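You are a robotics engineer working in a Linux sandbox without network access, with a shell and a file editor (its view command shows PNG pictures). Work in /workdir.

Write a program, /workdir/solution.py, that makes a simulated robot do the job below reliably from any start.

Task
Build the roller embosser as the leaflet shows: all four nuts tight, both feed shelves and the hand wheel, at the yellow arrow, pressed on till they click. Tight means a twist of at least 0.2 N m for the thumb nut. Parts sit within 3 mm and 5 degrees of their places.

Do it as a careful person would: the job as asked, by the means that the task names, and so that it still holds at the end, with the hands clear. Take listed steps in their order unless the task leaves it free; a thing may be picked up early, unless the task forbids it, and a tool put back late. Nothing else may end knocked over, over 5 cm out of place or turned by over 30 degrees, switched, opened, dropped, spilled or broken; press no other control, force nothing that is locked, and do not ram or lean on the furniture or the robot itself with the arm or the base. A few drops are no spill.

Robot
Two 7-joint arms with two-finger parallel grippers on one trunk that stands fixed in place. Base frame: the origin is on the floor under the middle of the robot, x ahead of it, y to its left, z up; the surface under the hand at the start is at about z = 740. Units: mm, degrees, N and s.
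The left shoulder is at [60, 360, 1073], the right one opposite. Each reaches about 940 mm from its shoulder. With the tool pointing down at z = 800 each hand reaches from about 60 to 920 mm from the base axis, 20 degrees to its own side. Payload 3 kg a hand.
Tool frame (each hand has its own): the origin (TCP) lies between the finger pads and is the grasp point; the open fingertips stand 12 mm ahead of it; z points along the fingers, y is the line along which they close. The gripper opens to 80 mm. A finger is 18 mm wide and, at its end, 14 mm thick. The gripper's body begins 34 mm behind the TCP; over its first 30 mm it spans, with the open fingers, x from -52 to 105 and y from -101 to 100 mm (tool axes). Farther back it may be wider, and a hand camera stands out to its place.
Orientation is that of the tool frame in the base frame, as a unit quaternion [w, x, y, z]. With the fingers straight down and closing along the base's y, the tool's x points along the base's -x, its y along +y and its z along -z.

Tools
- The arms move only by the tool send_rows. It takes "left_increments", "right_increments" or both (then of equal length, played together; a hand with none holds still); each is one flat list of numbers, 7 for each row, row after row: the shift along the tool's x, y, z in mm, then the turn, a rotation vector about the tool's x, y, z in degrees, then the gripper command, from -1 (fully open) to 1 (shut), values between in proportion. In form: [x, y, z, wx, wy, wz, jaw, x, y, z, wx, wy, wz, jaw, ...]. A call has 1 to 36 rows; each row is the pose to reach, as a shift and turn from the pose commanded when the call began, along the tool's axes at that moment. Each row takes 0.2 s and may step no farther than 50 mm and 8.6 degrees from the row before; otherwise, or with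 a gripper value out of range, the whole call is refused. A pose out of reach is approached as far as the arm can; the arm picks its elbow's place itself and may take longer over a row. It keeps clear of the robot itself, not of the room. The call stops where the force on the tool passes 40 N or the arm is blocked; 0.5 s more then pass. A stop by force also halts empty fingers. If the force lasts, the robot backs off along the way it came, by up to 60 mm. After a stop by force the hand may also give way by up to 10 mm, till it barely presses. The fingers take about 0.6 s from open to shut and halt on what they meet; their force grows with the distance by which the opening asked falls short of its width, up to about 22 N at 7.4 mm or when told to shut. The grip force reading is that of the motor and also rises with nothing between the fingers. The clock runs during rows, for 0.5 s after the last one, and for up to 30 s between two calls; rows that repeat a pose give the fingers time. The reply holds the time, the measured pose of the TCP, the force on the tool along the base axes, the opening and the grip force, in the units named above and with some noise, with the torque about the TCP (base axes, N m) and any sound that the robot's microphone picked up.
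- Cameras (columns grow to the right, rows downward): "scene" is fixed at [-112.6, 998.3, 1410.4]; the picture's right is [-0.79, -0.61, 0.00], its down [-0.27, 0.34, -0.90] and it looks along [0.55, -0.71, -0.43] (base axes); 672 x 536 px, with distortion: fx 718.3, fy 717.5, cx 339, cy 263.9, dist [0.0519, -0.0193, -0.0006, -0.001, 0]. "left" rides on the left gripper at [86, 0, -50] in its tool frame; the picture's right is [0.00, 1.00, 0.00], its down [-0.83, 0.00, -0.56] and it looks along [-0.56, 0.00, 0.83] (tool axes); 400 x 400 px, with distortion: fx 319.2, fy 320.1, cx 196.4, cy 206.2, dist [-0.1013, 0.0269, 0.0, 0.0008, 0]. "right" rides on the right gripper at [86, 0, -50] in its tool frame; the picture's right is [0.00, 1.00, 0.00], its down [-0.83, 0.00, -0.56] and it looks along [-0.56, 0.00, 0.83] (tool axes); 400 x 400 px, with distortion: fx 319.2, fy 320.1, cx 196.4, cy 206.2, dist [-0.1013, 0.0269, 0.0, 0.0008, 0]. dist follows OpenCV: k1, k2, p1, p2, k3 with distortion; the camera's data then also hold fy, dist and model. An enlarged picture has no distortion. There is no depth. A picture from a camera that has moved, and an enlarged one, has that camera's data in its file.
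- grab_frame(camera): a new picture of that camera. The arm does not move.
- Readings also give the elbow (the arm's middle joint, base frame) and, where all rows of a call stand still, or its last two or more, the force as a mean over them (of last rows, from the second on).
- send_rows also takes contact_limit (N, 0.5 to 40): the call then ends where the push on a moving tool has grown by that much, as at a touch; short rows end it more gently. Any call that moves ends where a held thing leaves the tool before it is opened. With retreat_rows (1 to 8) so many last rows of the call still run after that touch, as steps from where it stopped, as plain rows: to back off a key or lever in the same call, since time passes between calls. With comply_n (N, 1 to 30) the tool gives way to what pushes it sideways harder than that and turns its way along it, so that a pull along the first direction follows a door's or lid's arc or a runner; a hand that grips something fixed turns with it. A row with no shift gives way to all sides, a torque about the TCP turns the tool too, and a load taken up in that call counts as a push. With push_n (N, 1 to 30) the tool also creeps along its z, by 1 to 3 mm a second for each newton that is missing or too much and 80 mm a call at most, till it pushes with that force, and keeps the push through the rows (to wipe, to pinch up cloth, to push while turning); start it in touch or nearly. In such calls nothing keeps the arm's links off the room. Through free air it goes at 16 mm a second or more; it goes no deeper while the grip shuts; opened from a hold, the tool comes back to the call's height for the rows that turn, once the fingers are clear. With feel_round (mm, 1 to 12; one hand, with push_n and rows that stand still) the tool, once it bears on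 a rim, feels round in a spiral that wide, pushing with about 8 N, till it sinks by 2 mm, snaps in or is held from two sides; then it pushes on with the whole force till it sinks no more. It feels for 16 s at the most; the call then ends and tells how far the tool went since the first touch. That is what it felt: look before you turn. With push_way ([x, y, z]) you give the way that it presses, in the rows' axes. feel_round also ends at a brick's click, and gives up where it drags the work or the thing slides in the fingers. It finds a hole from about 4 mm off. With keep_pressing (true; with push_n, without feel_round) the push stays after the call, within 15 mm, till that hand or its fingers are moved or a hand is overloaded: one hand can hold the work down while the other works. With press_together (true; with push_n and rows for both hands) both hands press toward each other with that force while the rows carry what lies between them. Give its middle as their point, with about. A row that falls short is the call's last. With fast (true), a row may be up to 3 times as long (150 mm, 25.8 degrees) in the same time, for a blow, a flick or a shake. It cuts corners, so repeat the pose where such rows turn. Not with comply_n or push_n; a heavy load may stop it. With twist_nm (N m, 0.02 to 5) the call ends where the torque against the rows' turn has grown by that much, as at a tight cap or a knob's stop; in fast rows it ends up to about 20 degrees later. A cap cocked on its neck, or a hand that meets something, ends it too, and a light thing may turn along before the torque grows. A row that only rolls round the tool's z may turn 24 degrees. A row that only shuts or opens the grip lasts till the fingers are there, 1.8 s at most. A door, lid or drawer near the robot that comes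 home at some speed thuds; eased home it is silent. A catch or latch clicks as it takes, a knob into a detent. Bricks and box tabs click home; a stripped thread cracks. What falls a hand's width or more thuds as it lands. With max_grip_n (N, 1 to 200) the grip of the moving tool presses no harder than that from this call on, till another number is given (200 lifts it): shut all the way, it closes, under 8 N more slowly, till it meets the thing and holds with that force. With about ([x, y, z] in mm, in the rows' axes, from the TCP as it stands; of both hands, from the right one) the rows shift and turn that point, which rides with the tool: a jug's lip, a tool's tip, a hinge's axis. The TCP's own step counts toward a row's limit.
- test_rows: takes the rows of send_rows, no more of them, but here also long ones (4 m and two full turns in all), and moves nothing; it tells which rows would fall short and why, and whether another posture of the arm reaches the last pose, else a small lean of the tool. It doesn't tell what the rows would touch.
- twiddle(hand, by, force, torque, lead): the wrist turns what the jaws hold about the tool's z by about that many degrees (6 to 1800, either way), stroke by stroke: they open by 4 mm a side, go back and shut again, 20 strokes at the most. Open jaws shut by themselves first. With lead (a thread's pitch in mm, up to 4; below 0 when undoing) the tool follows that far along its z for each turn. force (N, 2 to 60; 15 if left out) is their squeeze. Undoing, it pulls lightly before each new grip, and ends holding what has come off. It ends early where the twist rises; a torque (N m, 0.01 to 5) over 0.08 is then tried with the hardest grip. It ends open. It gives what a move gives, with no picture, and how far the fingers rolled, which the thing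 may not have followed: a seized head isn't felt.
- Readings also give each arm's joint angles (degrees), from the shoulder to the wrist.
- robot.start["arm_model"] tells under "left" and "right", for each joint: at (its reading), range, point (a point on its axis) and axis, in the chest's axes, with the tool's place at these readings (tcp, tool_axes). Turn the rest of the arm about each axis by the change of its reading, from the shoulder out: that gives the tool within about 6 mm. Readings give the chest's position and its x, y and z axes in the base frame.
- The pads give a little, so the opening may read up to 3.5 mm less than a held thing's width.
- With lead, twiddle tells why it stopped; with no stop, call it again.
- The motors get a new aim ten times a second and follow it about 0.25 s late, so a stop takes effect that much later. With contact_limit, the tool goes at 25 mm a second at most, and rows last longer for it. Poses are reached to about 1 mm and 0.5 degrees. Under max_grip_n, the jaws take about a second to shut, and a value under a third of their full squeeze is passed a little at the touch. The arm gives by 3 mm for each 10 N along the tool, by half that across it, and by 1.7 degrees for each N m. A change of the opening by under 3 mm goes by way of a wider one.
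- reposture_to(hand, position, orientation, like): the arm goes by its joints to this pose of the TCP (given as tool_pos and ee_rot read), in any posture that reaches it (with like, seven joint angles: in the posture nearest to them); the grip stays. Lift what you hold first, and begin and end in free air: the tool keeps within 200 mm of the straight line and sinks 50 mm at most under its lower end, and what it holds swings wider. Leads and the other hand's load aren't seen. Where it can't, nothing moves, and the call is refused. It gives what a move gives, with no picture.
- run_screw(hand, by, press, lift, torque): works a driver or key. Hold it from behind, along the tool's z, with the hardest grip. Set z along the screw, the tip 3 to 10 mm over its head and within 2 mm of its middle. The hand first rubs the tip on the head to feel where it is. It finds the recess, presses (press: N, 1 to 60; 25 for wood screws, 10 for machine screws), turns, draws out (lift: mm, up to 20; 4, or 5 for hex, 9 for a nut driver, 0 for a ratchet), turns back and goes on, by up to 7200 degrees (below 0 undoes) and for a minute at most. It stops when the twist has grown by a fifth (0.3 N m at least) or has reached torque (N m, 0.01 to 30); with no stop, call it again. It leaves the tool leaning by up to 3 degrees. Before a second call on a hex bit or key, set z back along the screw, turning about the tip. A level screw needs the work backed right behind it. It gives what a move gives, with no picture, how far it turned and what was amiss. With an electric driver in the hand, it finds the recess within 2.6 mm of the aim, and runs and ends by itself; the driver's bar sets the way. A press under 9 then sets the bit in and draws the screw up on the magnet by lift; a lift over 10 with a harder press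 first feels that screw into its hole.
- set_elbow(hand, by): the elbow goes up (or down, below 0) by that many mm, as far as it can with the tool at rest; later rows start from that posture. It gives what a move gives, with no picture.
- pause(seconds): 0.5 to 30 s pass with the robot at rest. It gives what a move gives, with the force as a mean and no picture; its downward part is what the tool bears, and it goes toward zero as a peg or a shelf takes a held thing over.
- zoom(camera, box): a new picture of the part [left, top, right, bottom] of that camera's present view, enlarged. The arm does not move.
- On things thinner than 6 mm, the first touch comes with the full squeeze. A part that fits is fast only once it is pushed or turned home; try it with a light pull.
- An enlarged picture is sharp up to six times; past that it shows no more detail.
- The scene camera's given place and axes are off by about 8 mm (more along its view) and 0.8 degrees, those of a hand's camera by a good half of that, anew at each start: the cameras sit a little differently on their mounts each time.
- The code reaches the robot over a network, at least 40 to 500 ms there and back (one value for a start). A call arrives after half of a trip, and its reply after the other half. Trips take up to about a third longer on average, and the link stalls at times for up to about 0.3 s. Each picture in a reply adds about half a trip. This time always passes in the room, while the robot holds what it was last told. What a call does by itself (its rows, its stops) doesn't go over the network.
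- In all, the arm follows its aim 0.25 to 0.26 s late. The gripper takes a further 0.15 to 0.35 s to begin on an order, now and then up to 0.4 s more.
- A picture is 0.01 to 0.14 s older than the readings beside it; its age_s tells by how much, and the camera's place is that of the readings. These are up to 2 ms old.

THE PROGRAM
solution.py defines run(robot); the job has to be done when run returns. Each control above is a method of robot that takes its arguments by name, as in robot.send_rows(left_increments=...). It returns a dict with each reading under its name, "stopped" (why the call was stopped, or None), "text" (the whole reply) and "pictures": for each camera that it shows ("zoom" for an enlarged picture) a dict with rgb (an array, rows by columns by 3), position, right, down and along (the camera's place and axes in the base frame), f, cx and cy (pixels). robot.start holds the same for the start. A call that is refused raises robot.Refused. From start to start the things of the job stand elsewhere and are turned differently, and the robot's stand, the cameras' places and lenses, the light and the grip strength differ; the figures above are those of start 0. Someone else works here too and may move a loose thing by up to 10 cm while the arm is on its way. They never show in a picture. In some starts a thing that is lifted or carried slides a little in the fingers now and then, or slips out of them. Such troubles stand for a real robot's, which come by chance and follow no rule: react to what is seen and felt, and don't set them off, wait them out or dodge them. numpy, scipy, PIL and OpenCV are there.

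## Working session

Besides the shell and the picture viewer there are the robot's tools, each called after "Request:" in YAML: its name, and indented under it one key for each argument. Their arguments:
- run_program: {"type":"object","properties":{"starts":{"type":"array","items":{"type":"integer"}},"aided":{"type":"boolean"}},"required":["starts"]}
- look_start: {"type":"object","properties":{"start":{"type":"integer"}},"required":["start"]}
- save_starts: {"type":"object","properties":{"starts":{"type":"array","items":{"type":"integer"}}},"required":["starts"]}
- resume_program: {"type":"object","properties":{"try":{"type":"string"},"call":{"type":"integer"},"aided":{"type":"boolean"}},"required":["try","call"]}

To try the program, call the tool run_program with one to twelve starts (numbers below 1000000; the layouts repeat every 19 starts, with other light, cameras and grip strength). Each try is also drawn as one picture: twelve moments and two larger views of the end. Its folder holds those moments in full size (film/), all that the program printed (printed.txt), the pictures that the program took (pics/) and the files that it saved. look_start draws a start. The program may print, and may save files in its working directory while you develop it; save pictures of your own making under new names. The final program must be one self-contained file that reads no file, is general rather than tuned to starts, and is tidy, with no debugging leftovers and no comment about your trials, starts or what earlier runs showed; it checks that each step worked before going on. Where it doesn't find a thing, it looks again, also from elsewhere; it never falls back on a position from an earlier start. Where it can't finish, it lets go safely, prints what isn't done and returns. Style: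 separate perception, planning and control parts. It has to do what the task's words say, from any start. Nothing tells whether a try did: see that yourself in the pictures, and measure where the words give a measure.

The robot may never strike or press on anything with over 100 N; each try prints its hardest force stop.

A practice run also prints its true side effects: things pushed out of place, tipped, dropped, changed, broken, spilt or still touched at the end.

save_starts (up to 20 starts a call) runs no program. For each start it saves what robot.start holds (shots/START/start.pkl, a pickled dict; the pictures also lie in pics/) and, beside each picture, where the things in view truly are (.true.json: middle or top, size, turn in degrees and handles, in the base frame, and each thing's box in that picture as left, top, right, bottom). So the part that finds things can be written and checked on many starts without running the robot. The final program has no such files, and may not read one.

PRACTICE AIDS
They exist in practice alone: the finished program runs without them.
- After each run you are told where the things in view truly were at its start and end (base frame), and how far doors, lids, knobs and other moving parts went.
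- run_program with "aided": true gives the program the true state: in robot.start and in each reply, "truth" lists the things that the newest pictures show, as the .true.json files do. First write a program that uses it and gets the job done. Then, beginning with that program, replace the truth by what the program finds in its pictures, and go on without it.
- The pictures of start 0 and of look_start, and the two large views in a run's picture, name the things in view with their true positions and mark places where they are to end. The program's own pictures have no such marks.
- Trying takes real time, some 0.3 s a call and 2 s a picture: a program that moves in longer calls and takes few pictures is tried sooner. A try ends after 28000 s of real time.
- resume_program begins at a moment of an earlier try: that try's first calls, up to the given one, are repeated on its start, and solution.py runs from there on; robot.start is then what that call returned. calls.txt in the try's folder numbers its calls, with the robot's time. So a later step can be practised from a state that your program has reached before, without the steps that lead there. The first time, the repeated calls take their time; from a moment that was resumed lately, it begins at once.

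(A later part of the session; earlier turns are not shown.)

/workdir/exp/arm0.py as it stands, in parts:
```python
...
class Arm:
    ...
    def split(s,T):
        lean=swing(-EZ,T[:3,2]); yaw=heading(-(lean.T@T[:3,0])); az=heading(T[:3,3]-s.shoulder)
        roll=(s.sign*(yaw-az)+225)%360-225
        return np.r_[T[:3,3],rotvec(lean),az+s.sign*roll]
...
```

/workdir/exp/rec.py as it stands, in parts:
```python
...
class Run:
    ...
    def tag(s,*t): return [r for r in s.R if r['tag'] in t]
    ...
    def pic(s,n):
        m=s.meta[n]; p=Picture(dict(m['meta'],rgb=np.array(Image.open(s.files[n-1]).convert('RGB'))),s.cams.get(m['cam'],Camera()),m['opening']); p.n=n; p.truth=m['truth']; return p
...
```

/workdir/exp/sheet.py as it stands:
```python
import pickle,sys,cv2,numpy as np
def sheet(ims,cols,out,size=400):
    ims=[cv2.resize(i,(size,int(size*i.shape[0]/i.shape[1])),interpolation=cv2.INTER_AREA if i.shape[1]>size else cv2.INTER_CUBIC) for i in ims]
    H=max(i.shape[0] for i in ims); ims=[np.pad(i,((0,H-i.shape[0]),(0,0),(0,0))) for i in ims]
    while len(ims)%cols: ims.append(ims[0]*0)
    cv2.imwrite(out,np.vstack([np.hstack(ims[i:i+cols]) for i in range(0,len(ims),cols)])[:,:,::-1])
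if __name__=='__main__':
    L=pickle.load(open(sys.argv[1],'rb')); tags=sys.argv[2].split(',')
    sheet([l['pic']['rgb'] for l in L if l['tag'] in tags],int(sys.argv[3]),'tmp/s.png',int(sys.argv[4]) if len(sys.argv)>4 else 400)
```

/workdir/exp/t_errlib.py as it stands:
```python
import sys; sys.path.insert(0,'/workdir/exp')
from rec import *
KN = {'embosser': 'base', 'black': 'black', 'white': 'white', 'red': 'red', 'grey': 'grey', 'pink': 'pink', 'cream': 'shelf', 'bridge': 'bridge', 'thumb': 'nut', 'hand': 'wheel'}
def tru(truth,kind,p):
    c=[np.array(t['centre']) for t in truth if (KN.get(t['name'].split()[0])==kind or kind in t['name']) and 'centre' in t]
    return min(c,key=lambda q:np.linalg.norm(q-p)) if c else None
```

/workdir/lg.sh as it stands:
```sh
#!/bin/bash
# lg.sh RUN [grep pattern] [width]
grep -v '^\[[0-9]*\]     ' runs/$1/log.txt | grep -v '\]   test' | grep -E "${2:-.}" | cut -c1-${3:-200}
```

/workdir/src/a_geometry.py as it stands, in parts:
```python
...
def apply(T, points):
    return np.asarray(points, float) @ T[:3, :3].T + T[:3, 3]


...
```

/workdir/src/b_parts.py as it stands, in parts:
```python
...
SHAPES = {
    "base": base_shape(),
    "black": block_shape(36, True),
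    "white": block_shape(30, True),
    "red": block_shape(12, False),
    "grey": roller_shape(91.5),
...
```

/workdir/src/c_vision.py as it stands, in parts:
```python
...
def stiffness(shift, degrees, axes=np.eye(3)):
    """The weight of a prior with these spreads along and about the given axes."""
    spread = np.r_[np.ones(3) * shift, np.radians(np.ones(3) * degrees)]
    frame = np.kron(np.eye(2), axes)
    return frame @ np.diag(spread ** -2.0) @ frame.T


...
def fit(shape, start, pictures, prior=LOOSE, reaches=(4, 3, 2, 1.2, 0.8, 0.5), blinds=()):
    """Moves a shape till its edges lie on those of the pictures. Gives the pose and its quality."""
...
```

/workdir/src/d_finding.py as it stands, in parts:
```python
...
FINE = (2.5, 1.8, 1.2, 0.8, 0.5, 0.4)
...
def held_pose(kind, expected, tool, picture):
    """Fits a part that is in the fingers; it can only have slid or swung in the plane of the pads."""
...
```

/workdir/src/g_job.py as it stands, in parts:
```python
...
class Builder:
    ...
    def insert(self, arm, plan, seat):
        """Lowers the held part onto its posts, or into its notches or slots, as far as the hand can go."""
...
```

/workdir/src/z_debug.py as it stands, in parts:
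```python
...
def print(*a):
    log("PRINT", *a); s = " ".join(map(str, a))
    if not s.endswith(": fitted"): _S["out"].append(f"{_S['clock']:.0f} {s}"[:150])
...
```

View /workdir/tmp/a.png

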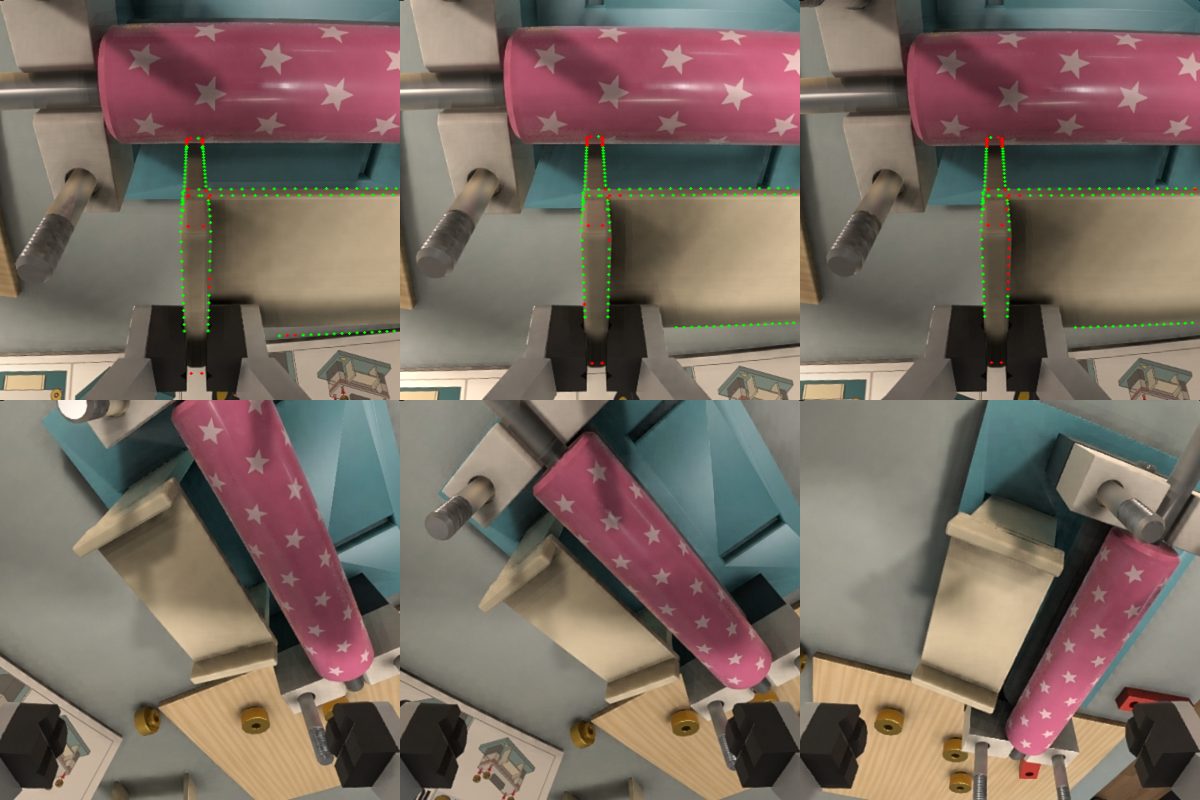

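```bash
cd /workdir; ./lg.sh 019_start15 FIND 900 | head -1 | cut -c60-; for s in 1 2 3 5 7 12 16; do ./lg.sh 019_start$s FIND 900 | head -1 | cut -c74-; done; cat > exp/t_held.py <<'EOF'
import sys; sys.path.insert(0,'/workdir/exp')
from rec import *
from t_errlib import tru
import collections
D=collections.defaultdict(list)
for name in sorted(glob.glob('/workdir/runs/01[89]_*')):
    R=Run(name.split('/')[-1]); B={r['pics'][0]:r for r in R.tag('base') if len(r['pics'])==1}; prev=-9
    for r in R.tag('held'):
        n=r['pics'][0]; first=n>prev+1; prev=n
        if not first: continue
        k=r['kind']; m=R.meta[n]; t=tru(m['truth'],k,r['place'][:3,3])
        if t is None: continue
        c=dict(pink=(11,0,0),bridge=(0,0,10)).get(k,(0,0,0)); A=r['tool'][:3,:3]; p=R.pic(n)
        tight=fit(SHAPES[k],r['old'],[p],stiffness(.12,.12),FINE[2:])
        mid=fit(SHAPES[k],r['old'],[p],stiffness((.4,.3,.4),(.3,.5,.3),A),FINE)
        loose=held_pose(k,r['old'],r['tool'],p)
        e=lambda T:(apply(T,c)-t)@A
        D[k].append(np.r_[e(r['old']),e(mid[0]),e(loose[0]),tight[1],mid[1],loose[1]])
        if np.linalg.norm(e(r['old']))>2.6 or np.linalg.norm(e(loose[0]))>2.6: print(name[-11:],k,n,'exp',e(r['old']).round(1),'mid',e(mid[0]).round(1),'loose',e(loose[0]).round(1),np.round([tight[1],mid[1],loose[1]],2))
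for k,v in D.items():
    v=np.array(v); print(k,len(v),*[f"{n} {np.mean(v[:,i:i+3],0).round(1)}±{np.std(v[:,i:i+3],0).round(1)}" for n,i in (('exp',0),('mid',3),('loose',6))],v[:,9:].mean(0).round(2))
EOF
python exp/t_held.py
```

```text
, 7, 8, 9, 10] board 0.62 [635, 211, 743] t0; leaflet 0.60 [843, -136, 740] t0; board 0.32 [291, 313, 744] t0
 board 0.67 [535, 261, 744] t0; board 0.60 [533, -261, 743] t0; leaflet 0.55 [771, -22, 740] t0
 board 0.69 [485, 260, 743] t0; board 0.63 [479, -288, 743] t0; leaflet 0.54 [713, -17, 741] t0
 board 0.63 [434, -461, 743] t0; board 0.65 [434, 61, 743] t0; leaflet 0.53 [665, -252, 741] t0
board 0.63 [485, -387, 744] t0; board 0.68 [484, 160, 744] t0; leaflet 0.58 [708, -124, 741] t0
 board 0.65 [486, -410, 744] t0; board 0.70 [484, 110, 744] t0; leaflet 0.55 [690, -182, 741] t0
 board 0.64 [587, -324, 744] t0; board 0.68 [583, 210, 745] t0; leaflet 0.54 [829, -98, 740] t0
 board 0.60 [592, -330, 744] t0; board 0.59 [585, 209, 744] t0; leaflet 0.52 [793, -24, 740] t0
/018_start0 bridge 86 exp [ 0.9  0.1 -5.3] mid [ 1.3  0.1 -4.8] loose [-0.  -0.5  1.2] [0.15 0.18 0.73]
/018_start0 bridge 112 exp [ 1.   0.1 -6.3] mid [ 1.4 -0.  -5.9] loose [-0.1 -0.3  0.7] [0.14 0.17 0.74]
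018_start13 pink 63 exp [ 2.4  0.2 -4.5] mid [ 2.2  0.6 -4.1] loose [ 0.9  0.6 -2.6] [0.25 0.36 0.69]
018_start13 shelf 69 exp [ 0.2 -0.7  2.6] mid [-0.2 -1.9  2.4] loose [ 0.  -2.   1.1] [0.2  0.42 0.67]
018_start13 red 85 exp [-2.8 -0.2 -3.7] mid [-2.7 -0.7 -3.3] loose [-1.  -0.6 -0.1] [0.24 0.27 0.91]
018_start13 bridge 107 exp [-2.7  0.3  0.9] mid [-2.7 -0.   1.2] loose [-2.1 -0.1  1.2] [0.69 0.71 0.73]
018_start13 bridge 111 exp [-2.1  0.   2.8] mid [-2.2 -0.2  0.6] loose [-1.  -0.4  0.1] [0.21 0.68 0.78]
018_start13 bridge 119 exp [ 0.   0.1 -9.8] mid [ 0.   0.1 -9.7] loose [-1.6  0.2  0.7] [0.18 0.18 0.7 ]
/018_start3 black 28 exp [ 1.  -0.1  1.6] mid [-0.1 -0.6  0.4] loose [-2.  -0.7  2.5] [0.27 0.65 0.7 ]
/018_start4 bridge 146 exp [  0.   -0.1 -12.5] mid [  0.1  -0.1 -12.4] loose [0.1 0.4 0.5] [0.17 0.17 0.74]
/018_start4 bridge 180 exp [-0.2 -0.7 -6. ] mid [ 0.2 -0.7 -5.4] loose [0.1 0.  0.6] [0.17 0.21 0.7 ]
/018_start8 red 74 exp [-1.6  0.3 -3.2] mid [-2.2  0.7 -3.8] loose [-0.5  0.4 -4.2] [0.14 0.38 0.59]
/018_start9 grey 67 exp [ 1.5 -0.4 -3.4] mid [ 1.1 -0.8 -2.5] loose [-0.2 -1.2 -0.3] [0.39 0.59 0.74]
/018_start9 shelf 99 exp [-4.   0.5 -1.6] mid [-4.  -0.  -1.8] loose [ 0.3 -0.1  0.8] [0.4  0.47 0.7 ]
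/018_start9 red 130 exp [-0.7  0.4  2.6] mid [-1.4  0.4  1.2] loose [-0.8  0.4 -0.1] [0.33 0.75 0.9 ]
/018_start9 bridge 163 exp [1.4 0.3 3. ] mid [1.1 0.7 1.8] loose [1.  0.8 1.1] [0.4  0.68 0.71]
/019_start1 nut 90 exp [-1.2 -0.   2.4] mid [-1.3 -0.2  2.3] loose [-2.4 -0.2  3. ] [0.8  0.82 0.9 ]
019_start15 shelf 72 exp [2.2 0.5 0.4] mid [2.4 0.9 0.2] loose [ 3.   1.  -0.4] [0.56 0.77 0.77]
019_start16 nut 105 exp [ 1.  -0.2 -1.4] mid [ 0.9 -0.4 -1.1] loose [-3.4 -0.2  1.6] [0.53 0.59 0.78]
019_start16 nut 113 exp [-2.  -0.1  0.3] mid [-2.   0.3  0.4] loose [-3.   0.6  1. ] [0.7  0.76 0.81]
019_start16 nut 118 exp [-0.6  0.2  1.9] mid [-1.3  0.2  1.1] loose [-2.7  0.3  1.8] [0.19 0.81 0.88]
019_start16 nut 125 exp [-1.5  0.1  0.8] mid [-1.9  0.   0.8] loose [-2.7  0.1  1.3] [0.52 0.59 0.76]
/019_start5 shelf 64 exp [ 0.5 -0.5  2.6] mid [ 0.  -0.2  2.2] loose [ 1.  -0.2 -0.2] [0.41 0.53 0.63]
/019_start7 grey 38 exp [ 1.7 -0.4  2.4] mid [ 1.1 -0.5  1.7] loose [-0.4 -0.2  0.5] [0.28 0.54 0.73]
/019_start7 nut 107 exp [ 1.1 -0.3  0.6] mid [ 0.5 -0.6 -0.3] loose [-3.4 -0.8  1.9] [0.26 0.66 0.79]
/019_start7 nut 113 exp [-1.5  0.3  2.4] mid [-2.1  0.2  1.7] loose [-3.   0.1  2.2] [0.5  0.8  0.83]
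black 34 exp [-0.1  0.1  0.6]±[0.9 0.3 0.9] mid [-0.3  0.   0.2]±[0.5 0.5 0.6] loose [-0.3  0.1  0.2]±[0.7 0.6 0.7] [0.52 0.8  0.83]
grey 12 exp [ 0.5 -0.2  0.5]±[0.8 0.3 1.4] mid [ 0.1 -0.4  0.1]±[0.8 0.5 1. ] loose [-0.6 -0.4 -0.1]±[0.9 0.6 0.7] [0.49 0.67 0.73]
white 27 exp [ 0.2 -0.1 -0.1]±[0.9 0.3 0.8] mid [ 0.3 -0.1 -0.3]±[0.6 0.5 0.5] loose [ 0.6 -0.1 -0.4]±[0.6 0.6 0.6] [0.53 0.8  0.84]
pink 12 exp [ 0.1 -0.  -0.1]±[0.9 0.2 1.6] mid [-0.1 -0.1 -0.3]±[0.9 0.3 1.2] loose [-0.3 -0.1 -1. ]±[0.7 0.4 0.8] [0.55 0.67 0.73]
shelf 23 exp [-0.2 -0.   1. ]±[1.4 0.4 1. ] mid [-0.2 -0.1  0.8]±[1.3 0.7 0.9] loose [ 0.4 -0.1  0.3]±[1.  0.8 0.8] [0.49 0.69 0.75]
red 23 exp [-0.3  0.1  0.2]±[1.  0.3 1.4] mid [-0.4  0.2 -0.1]±[1.  0.5 1.2] loose [-0.2  0.2 -0.1]±[0.7 0.5 0.9] [0.55 0.8  0.87]
bridge 73 exp [ 0.1 -0.   0.3]±[0.9 0.3 2.5] mid [-0.1  0.2  0.1]±[0.8 0.6 2.3] loose [-0.3  0.2  0.6]±[0.7 0.7 0.4] [0.5  0.69 0.76]
nut 13 exp [-0.2 -0.1  0.7]±[1.2 0.3 1. ] mid [-0.5 -0.2  0.5]±[1.2 0.3 0.9] loose [-2.2 -0.2  1.5]±[0.9 0.4 0.6] [0.58 0.73 0.81]
```

```bash
cd /workdir; ls; wc -l src/*
```

```text
dev.sh
exp
lg.sh
mk.sh
pics
raw.sh
runs
shots
solution.py
src
start0
tmp
   209 src/a_geometry.py
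   182 src/b_parts.py
   401 src/c_vision.py
   293 src/d_finding.py
   410 src/e_planning.py
   158 src/f_control.py
   517 src/g_job.py
    87 src/z_debug.py
  2257 total
```

```bash
cd /workdir; cat src/a_geometry.py src/b_parts.py
```

```text
import contextlib
import copy
import functools
import itertools
import re

import cv2
import numpy as np
from scipy.linalg import block_diag
from scipy.spatial import ConvexHull
from scipy.spatial.transform import Rotation

# ======================================================================
# Geometry: rigid poses as 4 x 4 matrices, convex solids, edge models
# ======================================================================

EX, EY, EZ = np.eye(3)


def unit(v):
    v = np.asarray(v, float)
    return v / np.maximum(np.linalg.norm(v, axis=-1, keepdims=True), 1e-12)


def turn(axis, degrees):
    return Rotation.from_rotvec(unit(axis) * np.radians(degrees)).as_matrix()


def rotvec(R):
    return Rotation.from_matrix(R).as_rotvec(degrees=True)


def pose(p=(0, 0, 0), R=None):
    T = np.eye(4)
    T[:3, 3] = p
    if R is not None:
        T[:3, :3] = R
    return T


def inverse(T):
    return pose(-T[:3, :3].T @ T[:3, 3], T[:3, :3].T)


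def apply(T, points):
    return np.asarray(points, float) @ T[:3, :3].T + T[:3, 3]


def shifted(T, d):
    return pose(T[:3, 3] + d, T[:3, :3])


def nudged(T, x):
    """T shifted by x[:3] (mm) and turned about its own origin by x[3:] (radians)."""
    return pose(T[:3, 3] + x[:3], Rotation.from_rotvec(x[3:]).as_matrix() @ T[:3, :3])


def offset(A, B):
    """The six numbers by which A is nudged to give B."""
    return np.r_[B[:3, 3] - A[:3, 3], np.radians(rotvec(B[:3, :3] @ A[:3, :3].T))]


def gap(A, B):
    """Distance (mm) and angle (degrees) between two poses."""
    x = offset(A, B)
    return np.linalg.norm(x[:3]), np.degrees(np.linalg.norm(x[3:]))


def between(A, B, share):
    return nudged(A, offset(A, B) * share)


def dot(a, b):
    return (a * b).sum(-1)


def angle(a, b):
    return np.degrees(np.arccos(np.clip(dot(unit(a), unit(b)), -1, 1)))


def swing(a, b):
    """The smallest rotation that takes direction a to direction b."""
    axis = np.cross(a, b)
    if np.linalg.norm(axis) < 1e-9:
        axis = np.cross(a, EX if abs(unit(a)[0]) < 0.9 else EY)
    return turn(axis, angle(a, b))


def heading(v):
    return np.degrees(np.arctan2(v[1], v[0]))


class Solid:
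    """A convex body: corner points, and faces as normals . p <= limits."""

    def __init__(self, corners, normals):
        self.corners = np.asarray(corners, float)
        self.normals = np.asarray(normals, float)
        self.limits = (self.corners @ self.normals.T).max(0)
        self.middle = self.corners.mean(0)
        self.radius = np.linalg.norm(self.corners - self.middle, axis=1).max()

    def moved(self, T):
        return Solid(apply(T, self.corners), self.normals @ T[:3, :3].T)

    def distance(self, points):
        """A lower bound of the distance from the body, negative inside."""
        return (points @ self.normals.T - self.limits).max(-1)

    def hides(self, eye, points, skin=0.25):
        room = self.limits - skin - self.normals @ eye
        slope = (points - eye) @ self.normals.T
        t = room / np.where(np.abs(slope) < 1e-9, 1e-9, slope)
        enter = np.where(slope < 0, t, 0).max(1)
        leave = np.where(slope >= 0, t, 1).min(1)
        return enter < np.minimum(leave, 1)


def box(x, y, z):
    return Solid(list(itertools.product(x, y, z)), np.vstack([np.eye(3), -np.eye(3)]))


def ring(centre, axis, radius, sides, phase=0.0):
    a = np.radians(phase + np.arange(sides) * 360 / sides)
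    u = unit(np.cross(np.cross(axis, np.roll(axis, 1)), axis))
    v = np.cross(axis, u)
    return np.asarray(centre, float) + radius * (np.outer(np.cos(a), u) + np.outer(np.sin(a), v))


def prism(centre, axis, radius, span, sides=16):
    corners = np.vstack([ring(centre + axis * s, axis, radius, sides) for s in span])
    return Solid(corners, np.vstack([ring((0, 0, 0), axis, 1, sides, 180 / sides), axis, -axis]))


class Shape:
    """A part as convex solids plus the edges that show in a picture."""

    def __init__(self, pitch):
        self.pitch = pitch
        self.solids, self.tubes = [], []
        self.points, self.tangents = np.zeros((0, 3)), np.zeros((0, 3))

    def _add(self, points, tangents):
        self.points = np.vstack([self.points, points])
        self.tangents = np.vstack([self.tangents, np.broadcast_to(unit(tangents), points.shape)])

    def line(self, a, b):
        a, b = np.asarray(a, float), np.asarray(b, float)
        n = max(1, int(round(np.linalg.norm(b - a) / self.pitch)))
        self._add(a + np.outer((np.arange(n) + 0.5) / n, b - a), b - a)

    def outline(self, corners, closed=True):
        for i in range(len(corners) - (not closed)):
            self.line(corners[i], corners[(i + 1) % len(corners)])

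    def circle(self, centre, axis, radius):
        points = ring(centre, axis, radius, max(16, int(round(6.28 * radius / self.pitch))))
        self._add(points, np.cross(axis, points - centre))

    def block(self, x, y, z):
        solid = box(x, y, z)
        self.solids.append(solid)
        for a, b in itertools.combinations(solid.corners, 2):
            if np.count_nonzero(a - b) == 1:
                self.line(a, b)

    def cylinder(self, centre, axis, radius, span, rims=(0, 1)):
        centre = np.asarray(centre, float)
        self.solids.append(prism(centre, axis, radius, span))
        n = max(2, int(round((span[1] - span[0]) / self.pitch)))
        along = span[0] + (np.arange(n) + 0.5) / n * (span[1] - span[0])
        self.tubes.append((centre + np.outer(along, axis), axis, radius))
        for end in rims:
            self.circle(centre + axis * span[end], axis, radius)

    def include(self, other, T):
        self.solids += [s.moved(T) for s in other.solids]
        self.tubes += [(apply(T, spine), T[:3, :3] @ axis, radius) for spine, axis, radius in other.tubes]
        self._add(apply(T, other.points), other.tangents @ T[:3, :3].T)

    def edges(self, eye):
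        """Edge points and tangents, with the outlines of cylinders as seen from eye."""
        points, tangents = [self.points], [self.tangents]
        for spine, axis, radius in self.tubes:
            out = eye - spine[0]
            out = out - axis * (out @ axis)
            c = min(radius / max(np.linalg.norm(out), 1e-9), 1.0)
            for side in (1, -1):
                rim = unit(out) * c + side * np.cross(axis, unit(out)) * np.sqrt(1 - c * c)
                points.append(spine + radius * rim)
                tangents.append(np.broadcast_to(axis, spine.shape))
        return np.vstack(points), np.vstack(tangents)

    def cloud(self):
        """Points on all edges and along the cylinders, for clearance checks."""
        sides = [spine + r * way for spine, axis, r in self.tubes for way in ring((0, 0, 0), axis, 1, 8)]
        return np.vstack([self.points, *sides, *(s.corners for s in self.solids)])

    def distance(self, points):
        """A lower bound of how near the nearest of the points comes to the shape."""
        return min(solid.distance(points).min() for solid in self.solids)

    def visible_edges(self, eye):
        points, tangents = self.edges(eye)
        seen = np.ones(len(points), bool)
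        for solid in self.solids:
            seen[seen] = ~solid.hides(eye, points[seen])
        return points[seen], tangents[seen]
from a_geometry import *  # module

# ======================================================================
# The kit and the hand (mm). The base's frame has its origin under the
# middle of the plate and its x along the yellow arrow.
# ======================================================================

TABLE_Z = 740.0
BOARD_THICKNESS = 8.0
POSTS = [(x, y) for x in (80, -80) for y in (26, -26)]
POST_TOP = 121.0
ORIGIN = np.zeros(3)
PLATE_TOP = 17.5
ARROW = np.array([(66, -46, 18.1), (66, -68.2, 18.1), (94.3, -57.1, 18.1)])


def base_shape():
    s = Shape(3.0)
    s.block((-100, 100), (-75, 75), (1.3, PLATE_TOP))
    for x, y in POSTS:
        a, b = np.sign(x), np.sign(y)
        s.outline([(a * u, b * v, PLATE_TOP) for u, v in ((42, 22), (50, 22), (50, 64), (42, 64))])
        s.cylinder((x, y, 0), EZ, 3.9, (PLATE_TOP, POST_TOP - 4), rims=())
        s.circle(np.array((x, y, POST_TOP - 0.2)), EZ, 2.95)
    s.outline(ARROW)
    return s


def block_shape(height, notched):
    """A block's edges are rounded, so they show a little inside its full size."""
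    s, (d, w, h) = Shape(2.0), np.array([10, 37, height / 2]) - 0.17
    for y in (26, -26):
        s.circle(np.array((0, y, h)), EZ, 4.9)
        s.circle(np.array((0, y, -h)), EZ, 4.9)
    if not notched:
        s.block((-d, d), (-w, w), (-h, h))
        return s
    s.solids += [box((-d, d), (-w, w), (-h, h - 10.1)),
                 box((-d, d), (5.4, w), (-h, h)), box((-d, d), (-w, -5.4), (-h, h))]
    side = [(w, -h), (w, h), (7, h), (5.4, h - 1.5), (5.4, h - 4.7), (4.7, h - 7.4), (2.7, h - 9.4)]
    side += [(0, h - 10.1)] + [(-y, z) for y, z in side[::-1]]
    for x in (d, -d):
        s.outline([(x, y, z) for y, z in side])
    for y, z in side[:3] + side[-3:]:
        s.line((-d, y, z), (d, y, z))
    return s


def roller_shape(long_end):
    s = Shape(3.0)
    s.cylinder(ORIGIN, EX, 15, (-68, 68))
    s.cylinder(ORIGIN, EX, 5, (68, long_end), rims=(1,))
    s.cylinder(ORIGIN, EX, 5, (-91.5, -68), rims=(0,))
    return s


def shelf_shape():
    s = Shape(2.5)
    s.block((-48.9, 48.9), (-24.9, 24.9), (17.8, 20.9))
    for x in ((43.1, 48.9), (-48.9, -43.1)):
        s.block(x, (-24.9, 24.9), (20.9, 32.8))
        s.block(x, (-19.8, 19.8), (-33, 17.8))
    return s


def bridge_shape():
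    s = Shape(3.0)
    s.block((-92, 92), (-37, 37), (-4, 4))
    s.block((-34.7, 34.7), (-6.5, 6.5), (4, 23.7))
    for x, y in POSTS:
        s.circle(np.array((x, y, 4)), EZ, 4.85)
        s.circle(np.array((x, y, -4)), EZ, 4.85)
    return s


def nut_shape():
    s = Shape(1.5)
    s.solids.append(prism(ORIGIN, EZ, 13, (-4, 8), 12))
    s.cylinder(ORIGIN, EZ, 12.8, (-4, 8))
    s.solids.pop()
    s.cylinder(ORIGIN, EZ, 8, (-8, -4), rims=(0,))
    s.circle(EZ * 8, EZ, 4.3)
    s.circle(EZ * -8, EZ, 4.3)
    return s


def wheel_shape():
    s = Shape(2.0)
    s.cylinder(ORIGIN, EX, 27, (-9, 9))
    s.circle(EX * 9.1, EX, 14)
    s.circle(EX * -9, EX, 5.3)
    return s


def board_shape():
    s = Shape(8.0)
    s.block((-155, 155), (-125, 125), (-4, 4))
    return s


def leaflet_shape(lengthwise=True):
    """A card that leans back by 30 degrees from its front edge, with the room under it."""
    s, w = Shape(8.0), 208
    for x, z in ((0, 4), (47.5, 86.3), (152, 267)) if lengthwise else ():
        s.line((x, w, z), (x, -w, z))
    for y in (w, -w):
        s.outline([(191, y, 2), (0, y, 3), (152, y, 267)], closed=False)
    corners = [(x, y, z) for y in (w, -w) for x, z in ((-2.3, 0), (191, 0), (191, 267), (152, 267))]
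    s.solids.append(Solid(corners, [EX, -EX, EY, -EY, EZ, -EZ, turn(EY, 30) @ -EX]))
    return s


SHAPES = {
    "base": base_shape(),
    "black": block_shape(36, True),
    "white": block_shape(30, True),
    "red": block_shape(12, False),
    "grey": roller_shape(91.5),
    "pink": roller_shape(113.5),
    "shelf": shelf_shape(),
    "bridge": bridge_shape(),
    "nut": nut_shape(),
    "wheel": wheel_shape(),
    "board": board_shape(),
    "leaflet": leaflet_shape(),
}
LEAFLET_ENDS = leaflet_shape(lengthwise=False)
KIT = {"black": 2, "grey": 1, "white": 2, "pink": 1, "shelf": 2, "red": 2, "bridge": 1, "nut": 4, "wheel": 1}

# The ways a thing can lie: the axis of its own that points up, and the turn
# about the vertical after which it looks the same. The usual way comes first.
BLOCK_RESTS = [(EZ, 180), (EX, 360), (-EZ, 180), (EY, 360)]
RESTS = {
    "base": [(EZ, 360)],
    "board": [(EZ, 180)],
    "leaflet": [(EZ, 360)],
    "black": BLOCK_RESTS,
    "white": BLOCK_RESTS,
    "red": [(EZ, 180), (EX, 180), (unit((1, 0, 1.5)), 360)],
    "grey": [(EZ, 180)],
    "pink": [(EZ, 360)],
    "shelf": [(EZ, 180), (EY, 360), (-EZ, 180), (EX, 360)],
    "bridge": [(EZ, 180), (EY, 360), (unit((0, 0.67, -1)), 360)],
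    "nut": [(EZ, 1), (EX, 360), (unit((1, 0, 0.9)), 360), (-EZ, 1), (unit((1, 0, -0.9)), 360)],
    "wheel": [(EZ, 360), (EX, 1), (-EX, 1)],
}


# Where each part ends, in the base's frame.
SEATS = {
    "black": [(80, 0, 35.8), (-80, 0, 35.8)],
    "grey": [(0, 0, 48.3)],
    "white": [(80, 0, 68.8), (-80, 0, 68.8)],
    "pink": [(0, 0, 78.8)],
    "shelf": [(0, 43, 43), (0, -43, 43)],
    "red": [(80, 0, 89.8), (-80, 0, 89.8)],
    "bridge": [(0, 0, 99.8)],
    "nut": [(x, y, 111.8) for x, y in POSTS],
    "wheel": [(107, 0, 78.8)],
}
MOUNT = pose((86, 0, -50), np.column_stack([EY, unit((-0.8268, 0, -0.5625)), unit((-0.5625, 0, 0.8268))]))


@functools.cache
def hand_shape(opening):
    """The gripper, its camera and the wrist, in the tool frame."""
    s, w = Shape(4.0), opening / 2
    for side in (1, -1):
        s.block((-9.5, 9.5), sorted((side * w, side * (w + 15))), (-9, 12))
        s.block((-10, 10), sorted((side * (w + 7), side * (w + 21))), (-18, -9))
        s.block((-11, 11), sorted((side * (w + 10), side * (w + 27))), (-35, -18))
    s.pitch = 8.0
    s.block((-21, 21), (-103, 103), (-75, -35))
    s.block((-32, 32), (-106, 106), (-130, -75))
    s.block((-52, -21), (-16, 16), (-86, -47))
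    s.block((76, 105), (-15, 15), (-86, -50))
    s.block((105, 112), (-15, 15), (-80, -60))
    s.block((30, 76), (-6, 6), (-102, -72))
    s.pitch = 16.0
    s.block((-80, 80), (-80, 80), (-160, -112))
    s.block((-50, 50), (-50, 50), (-260, -160))
    return s
```

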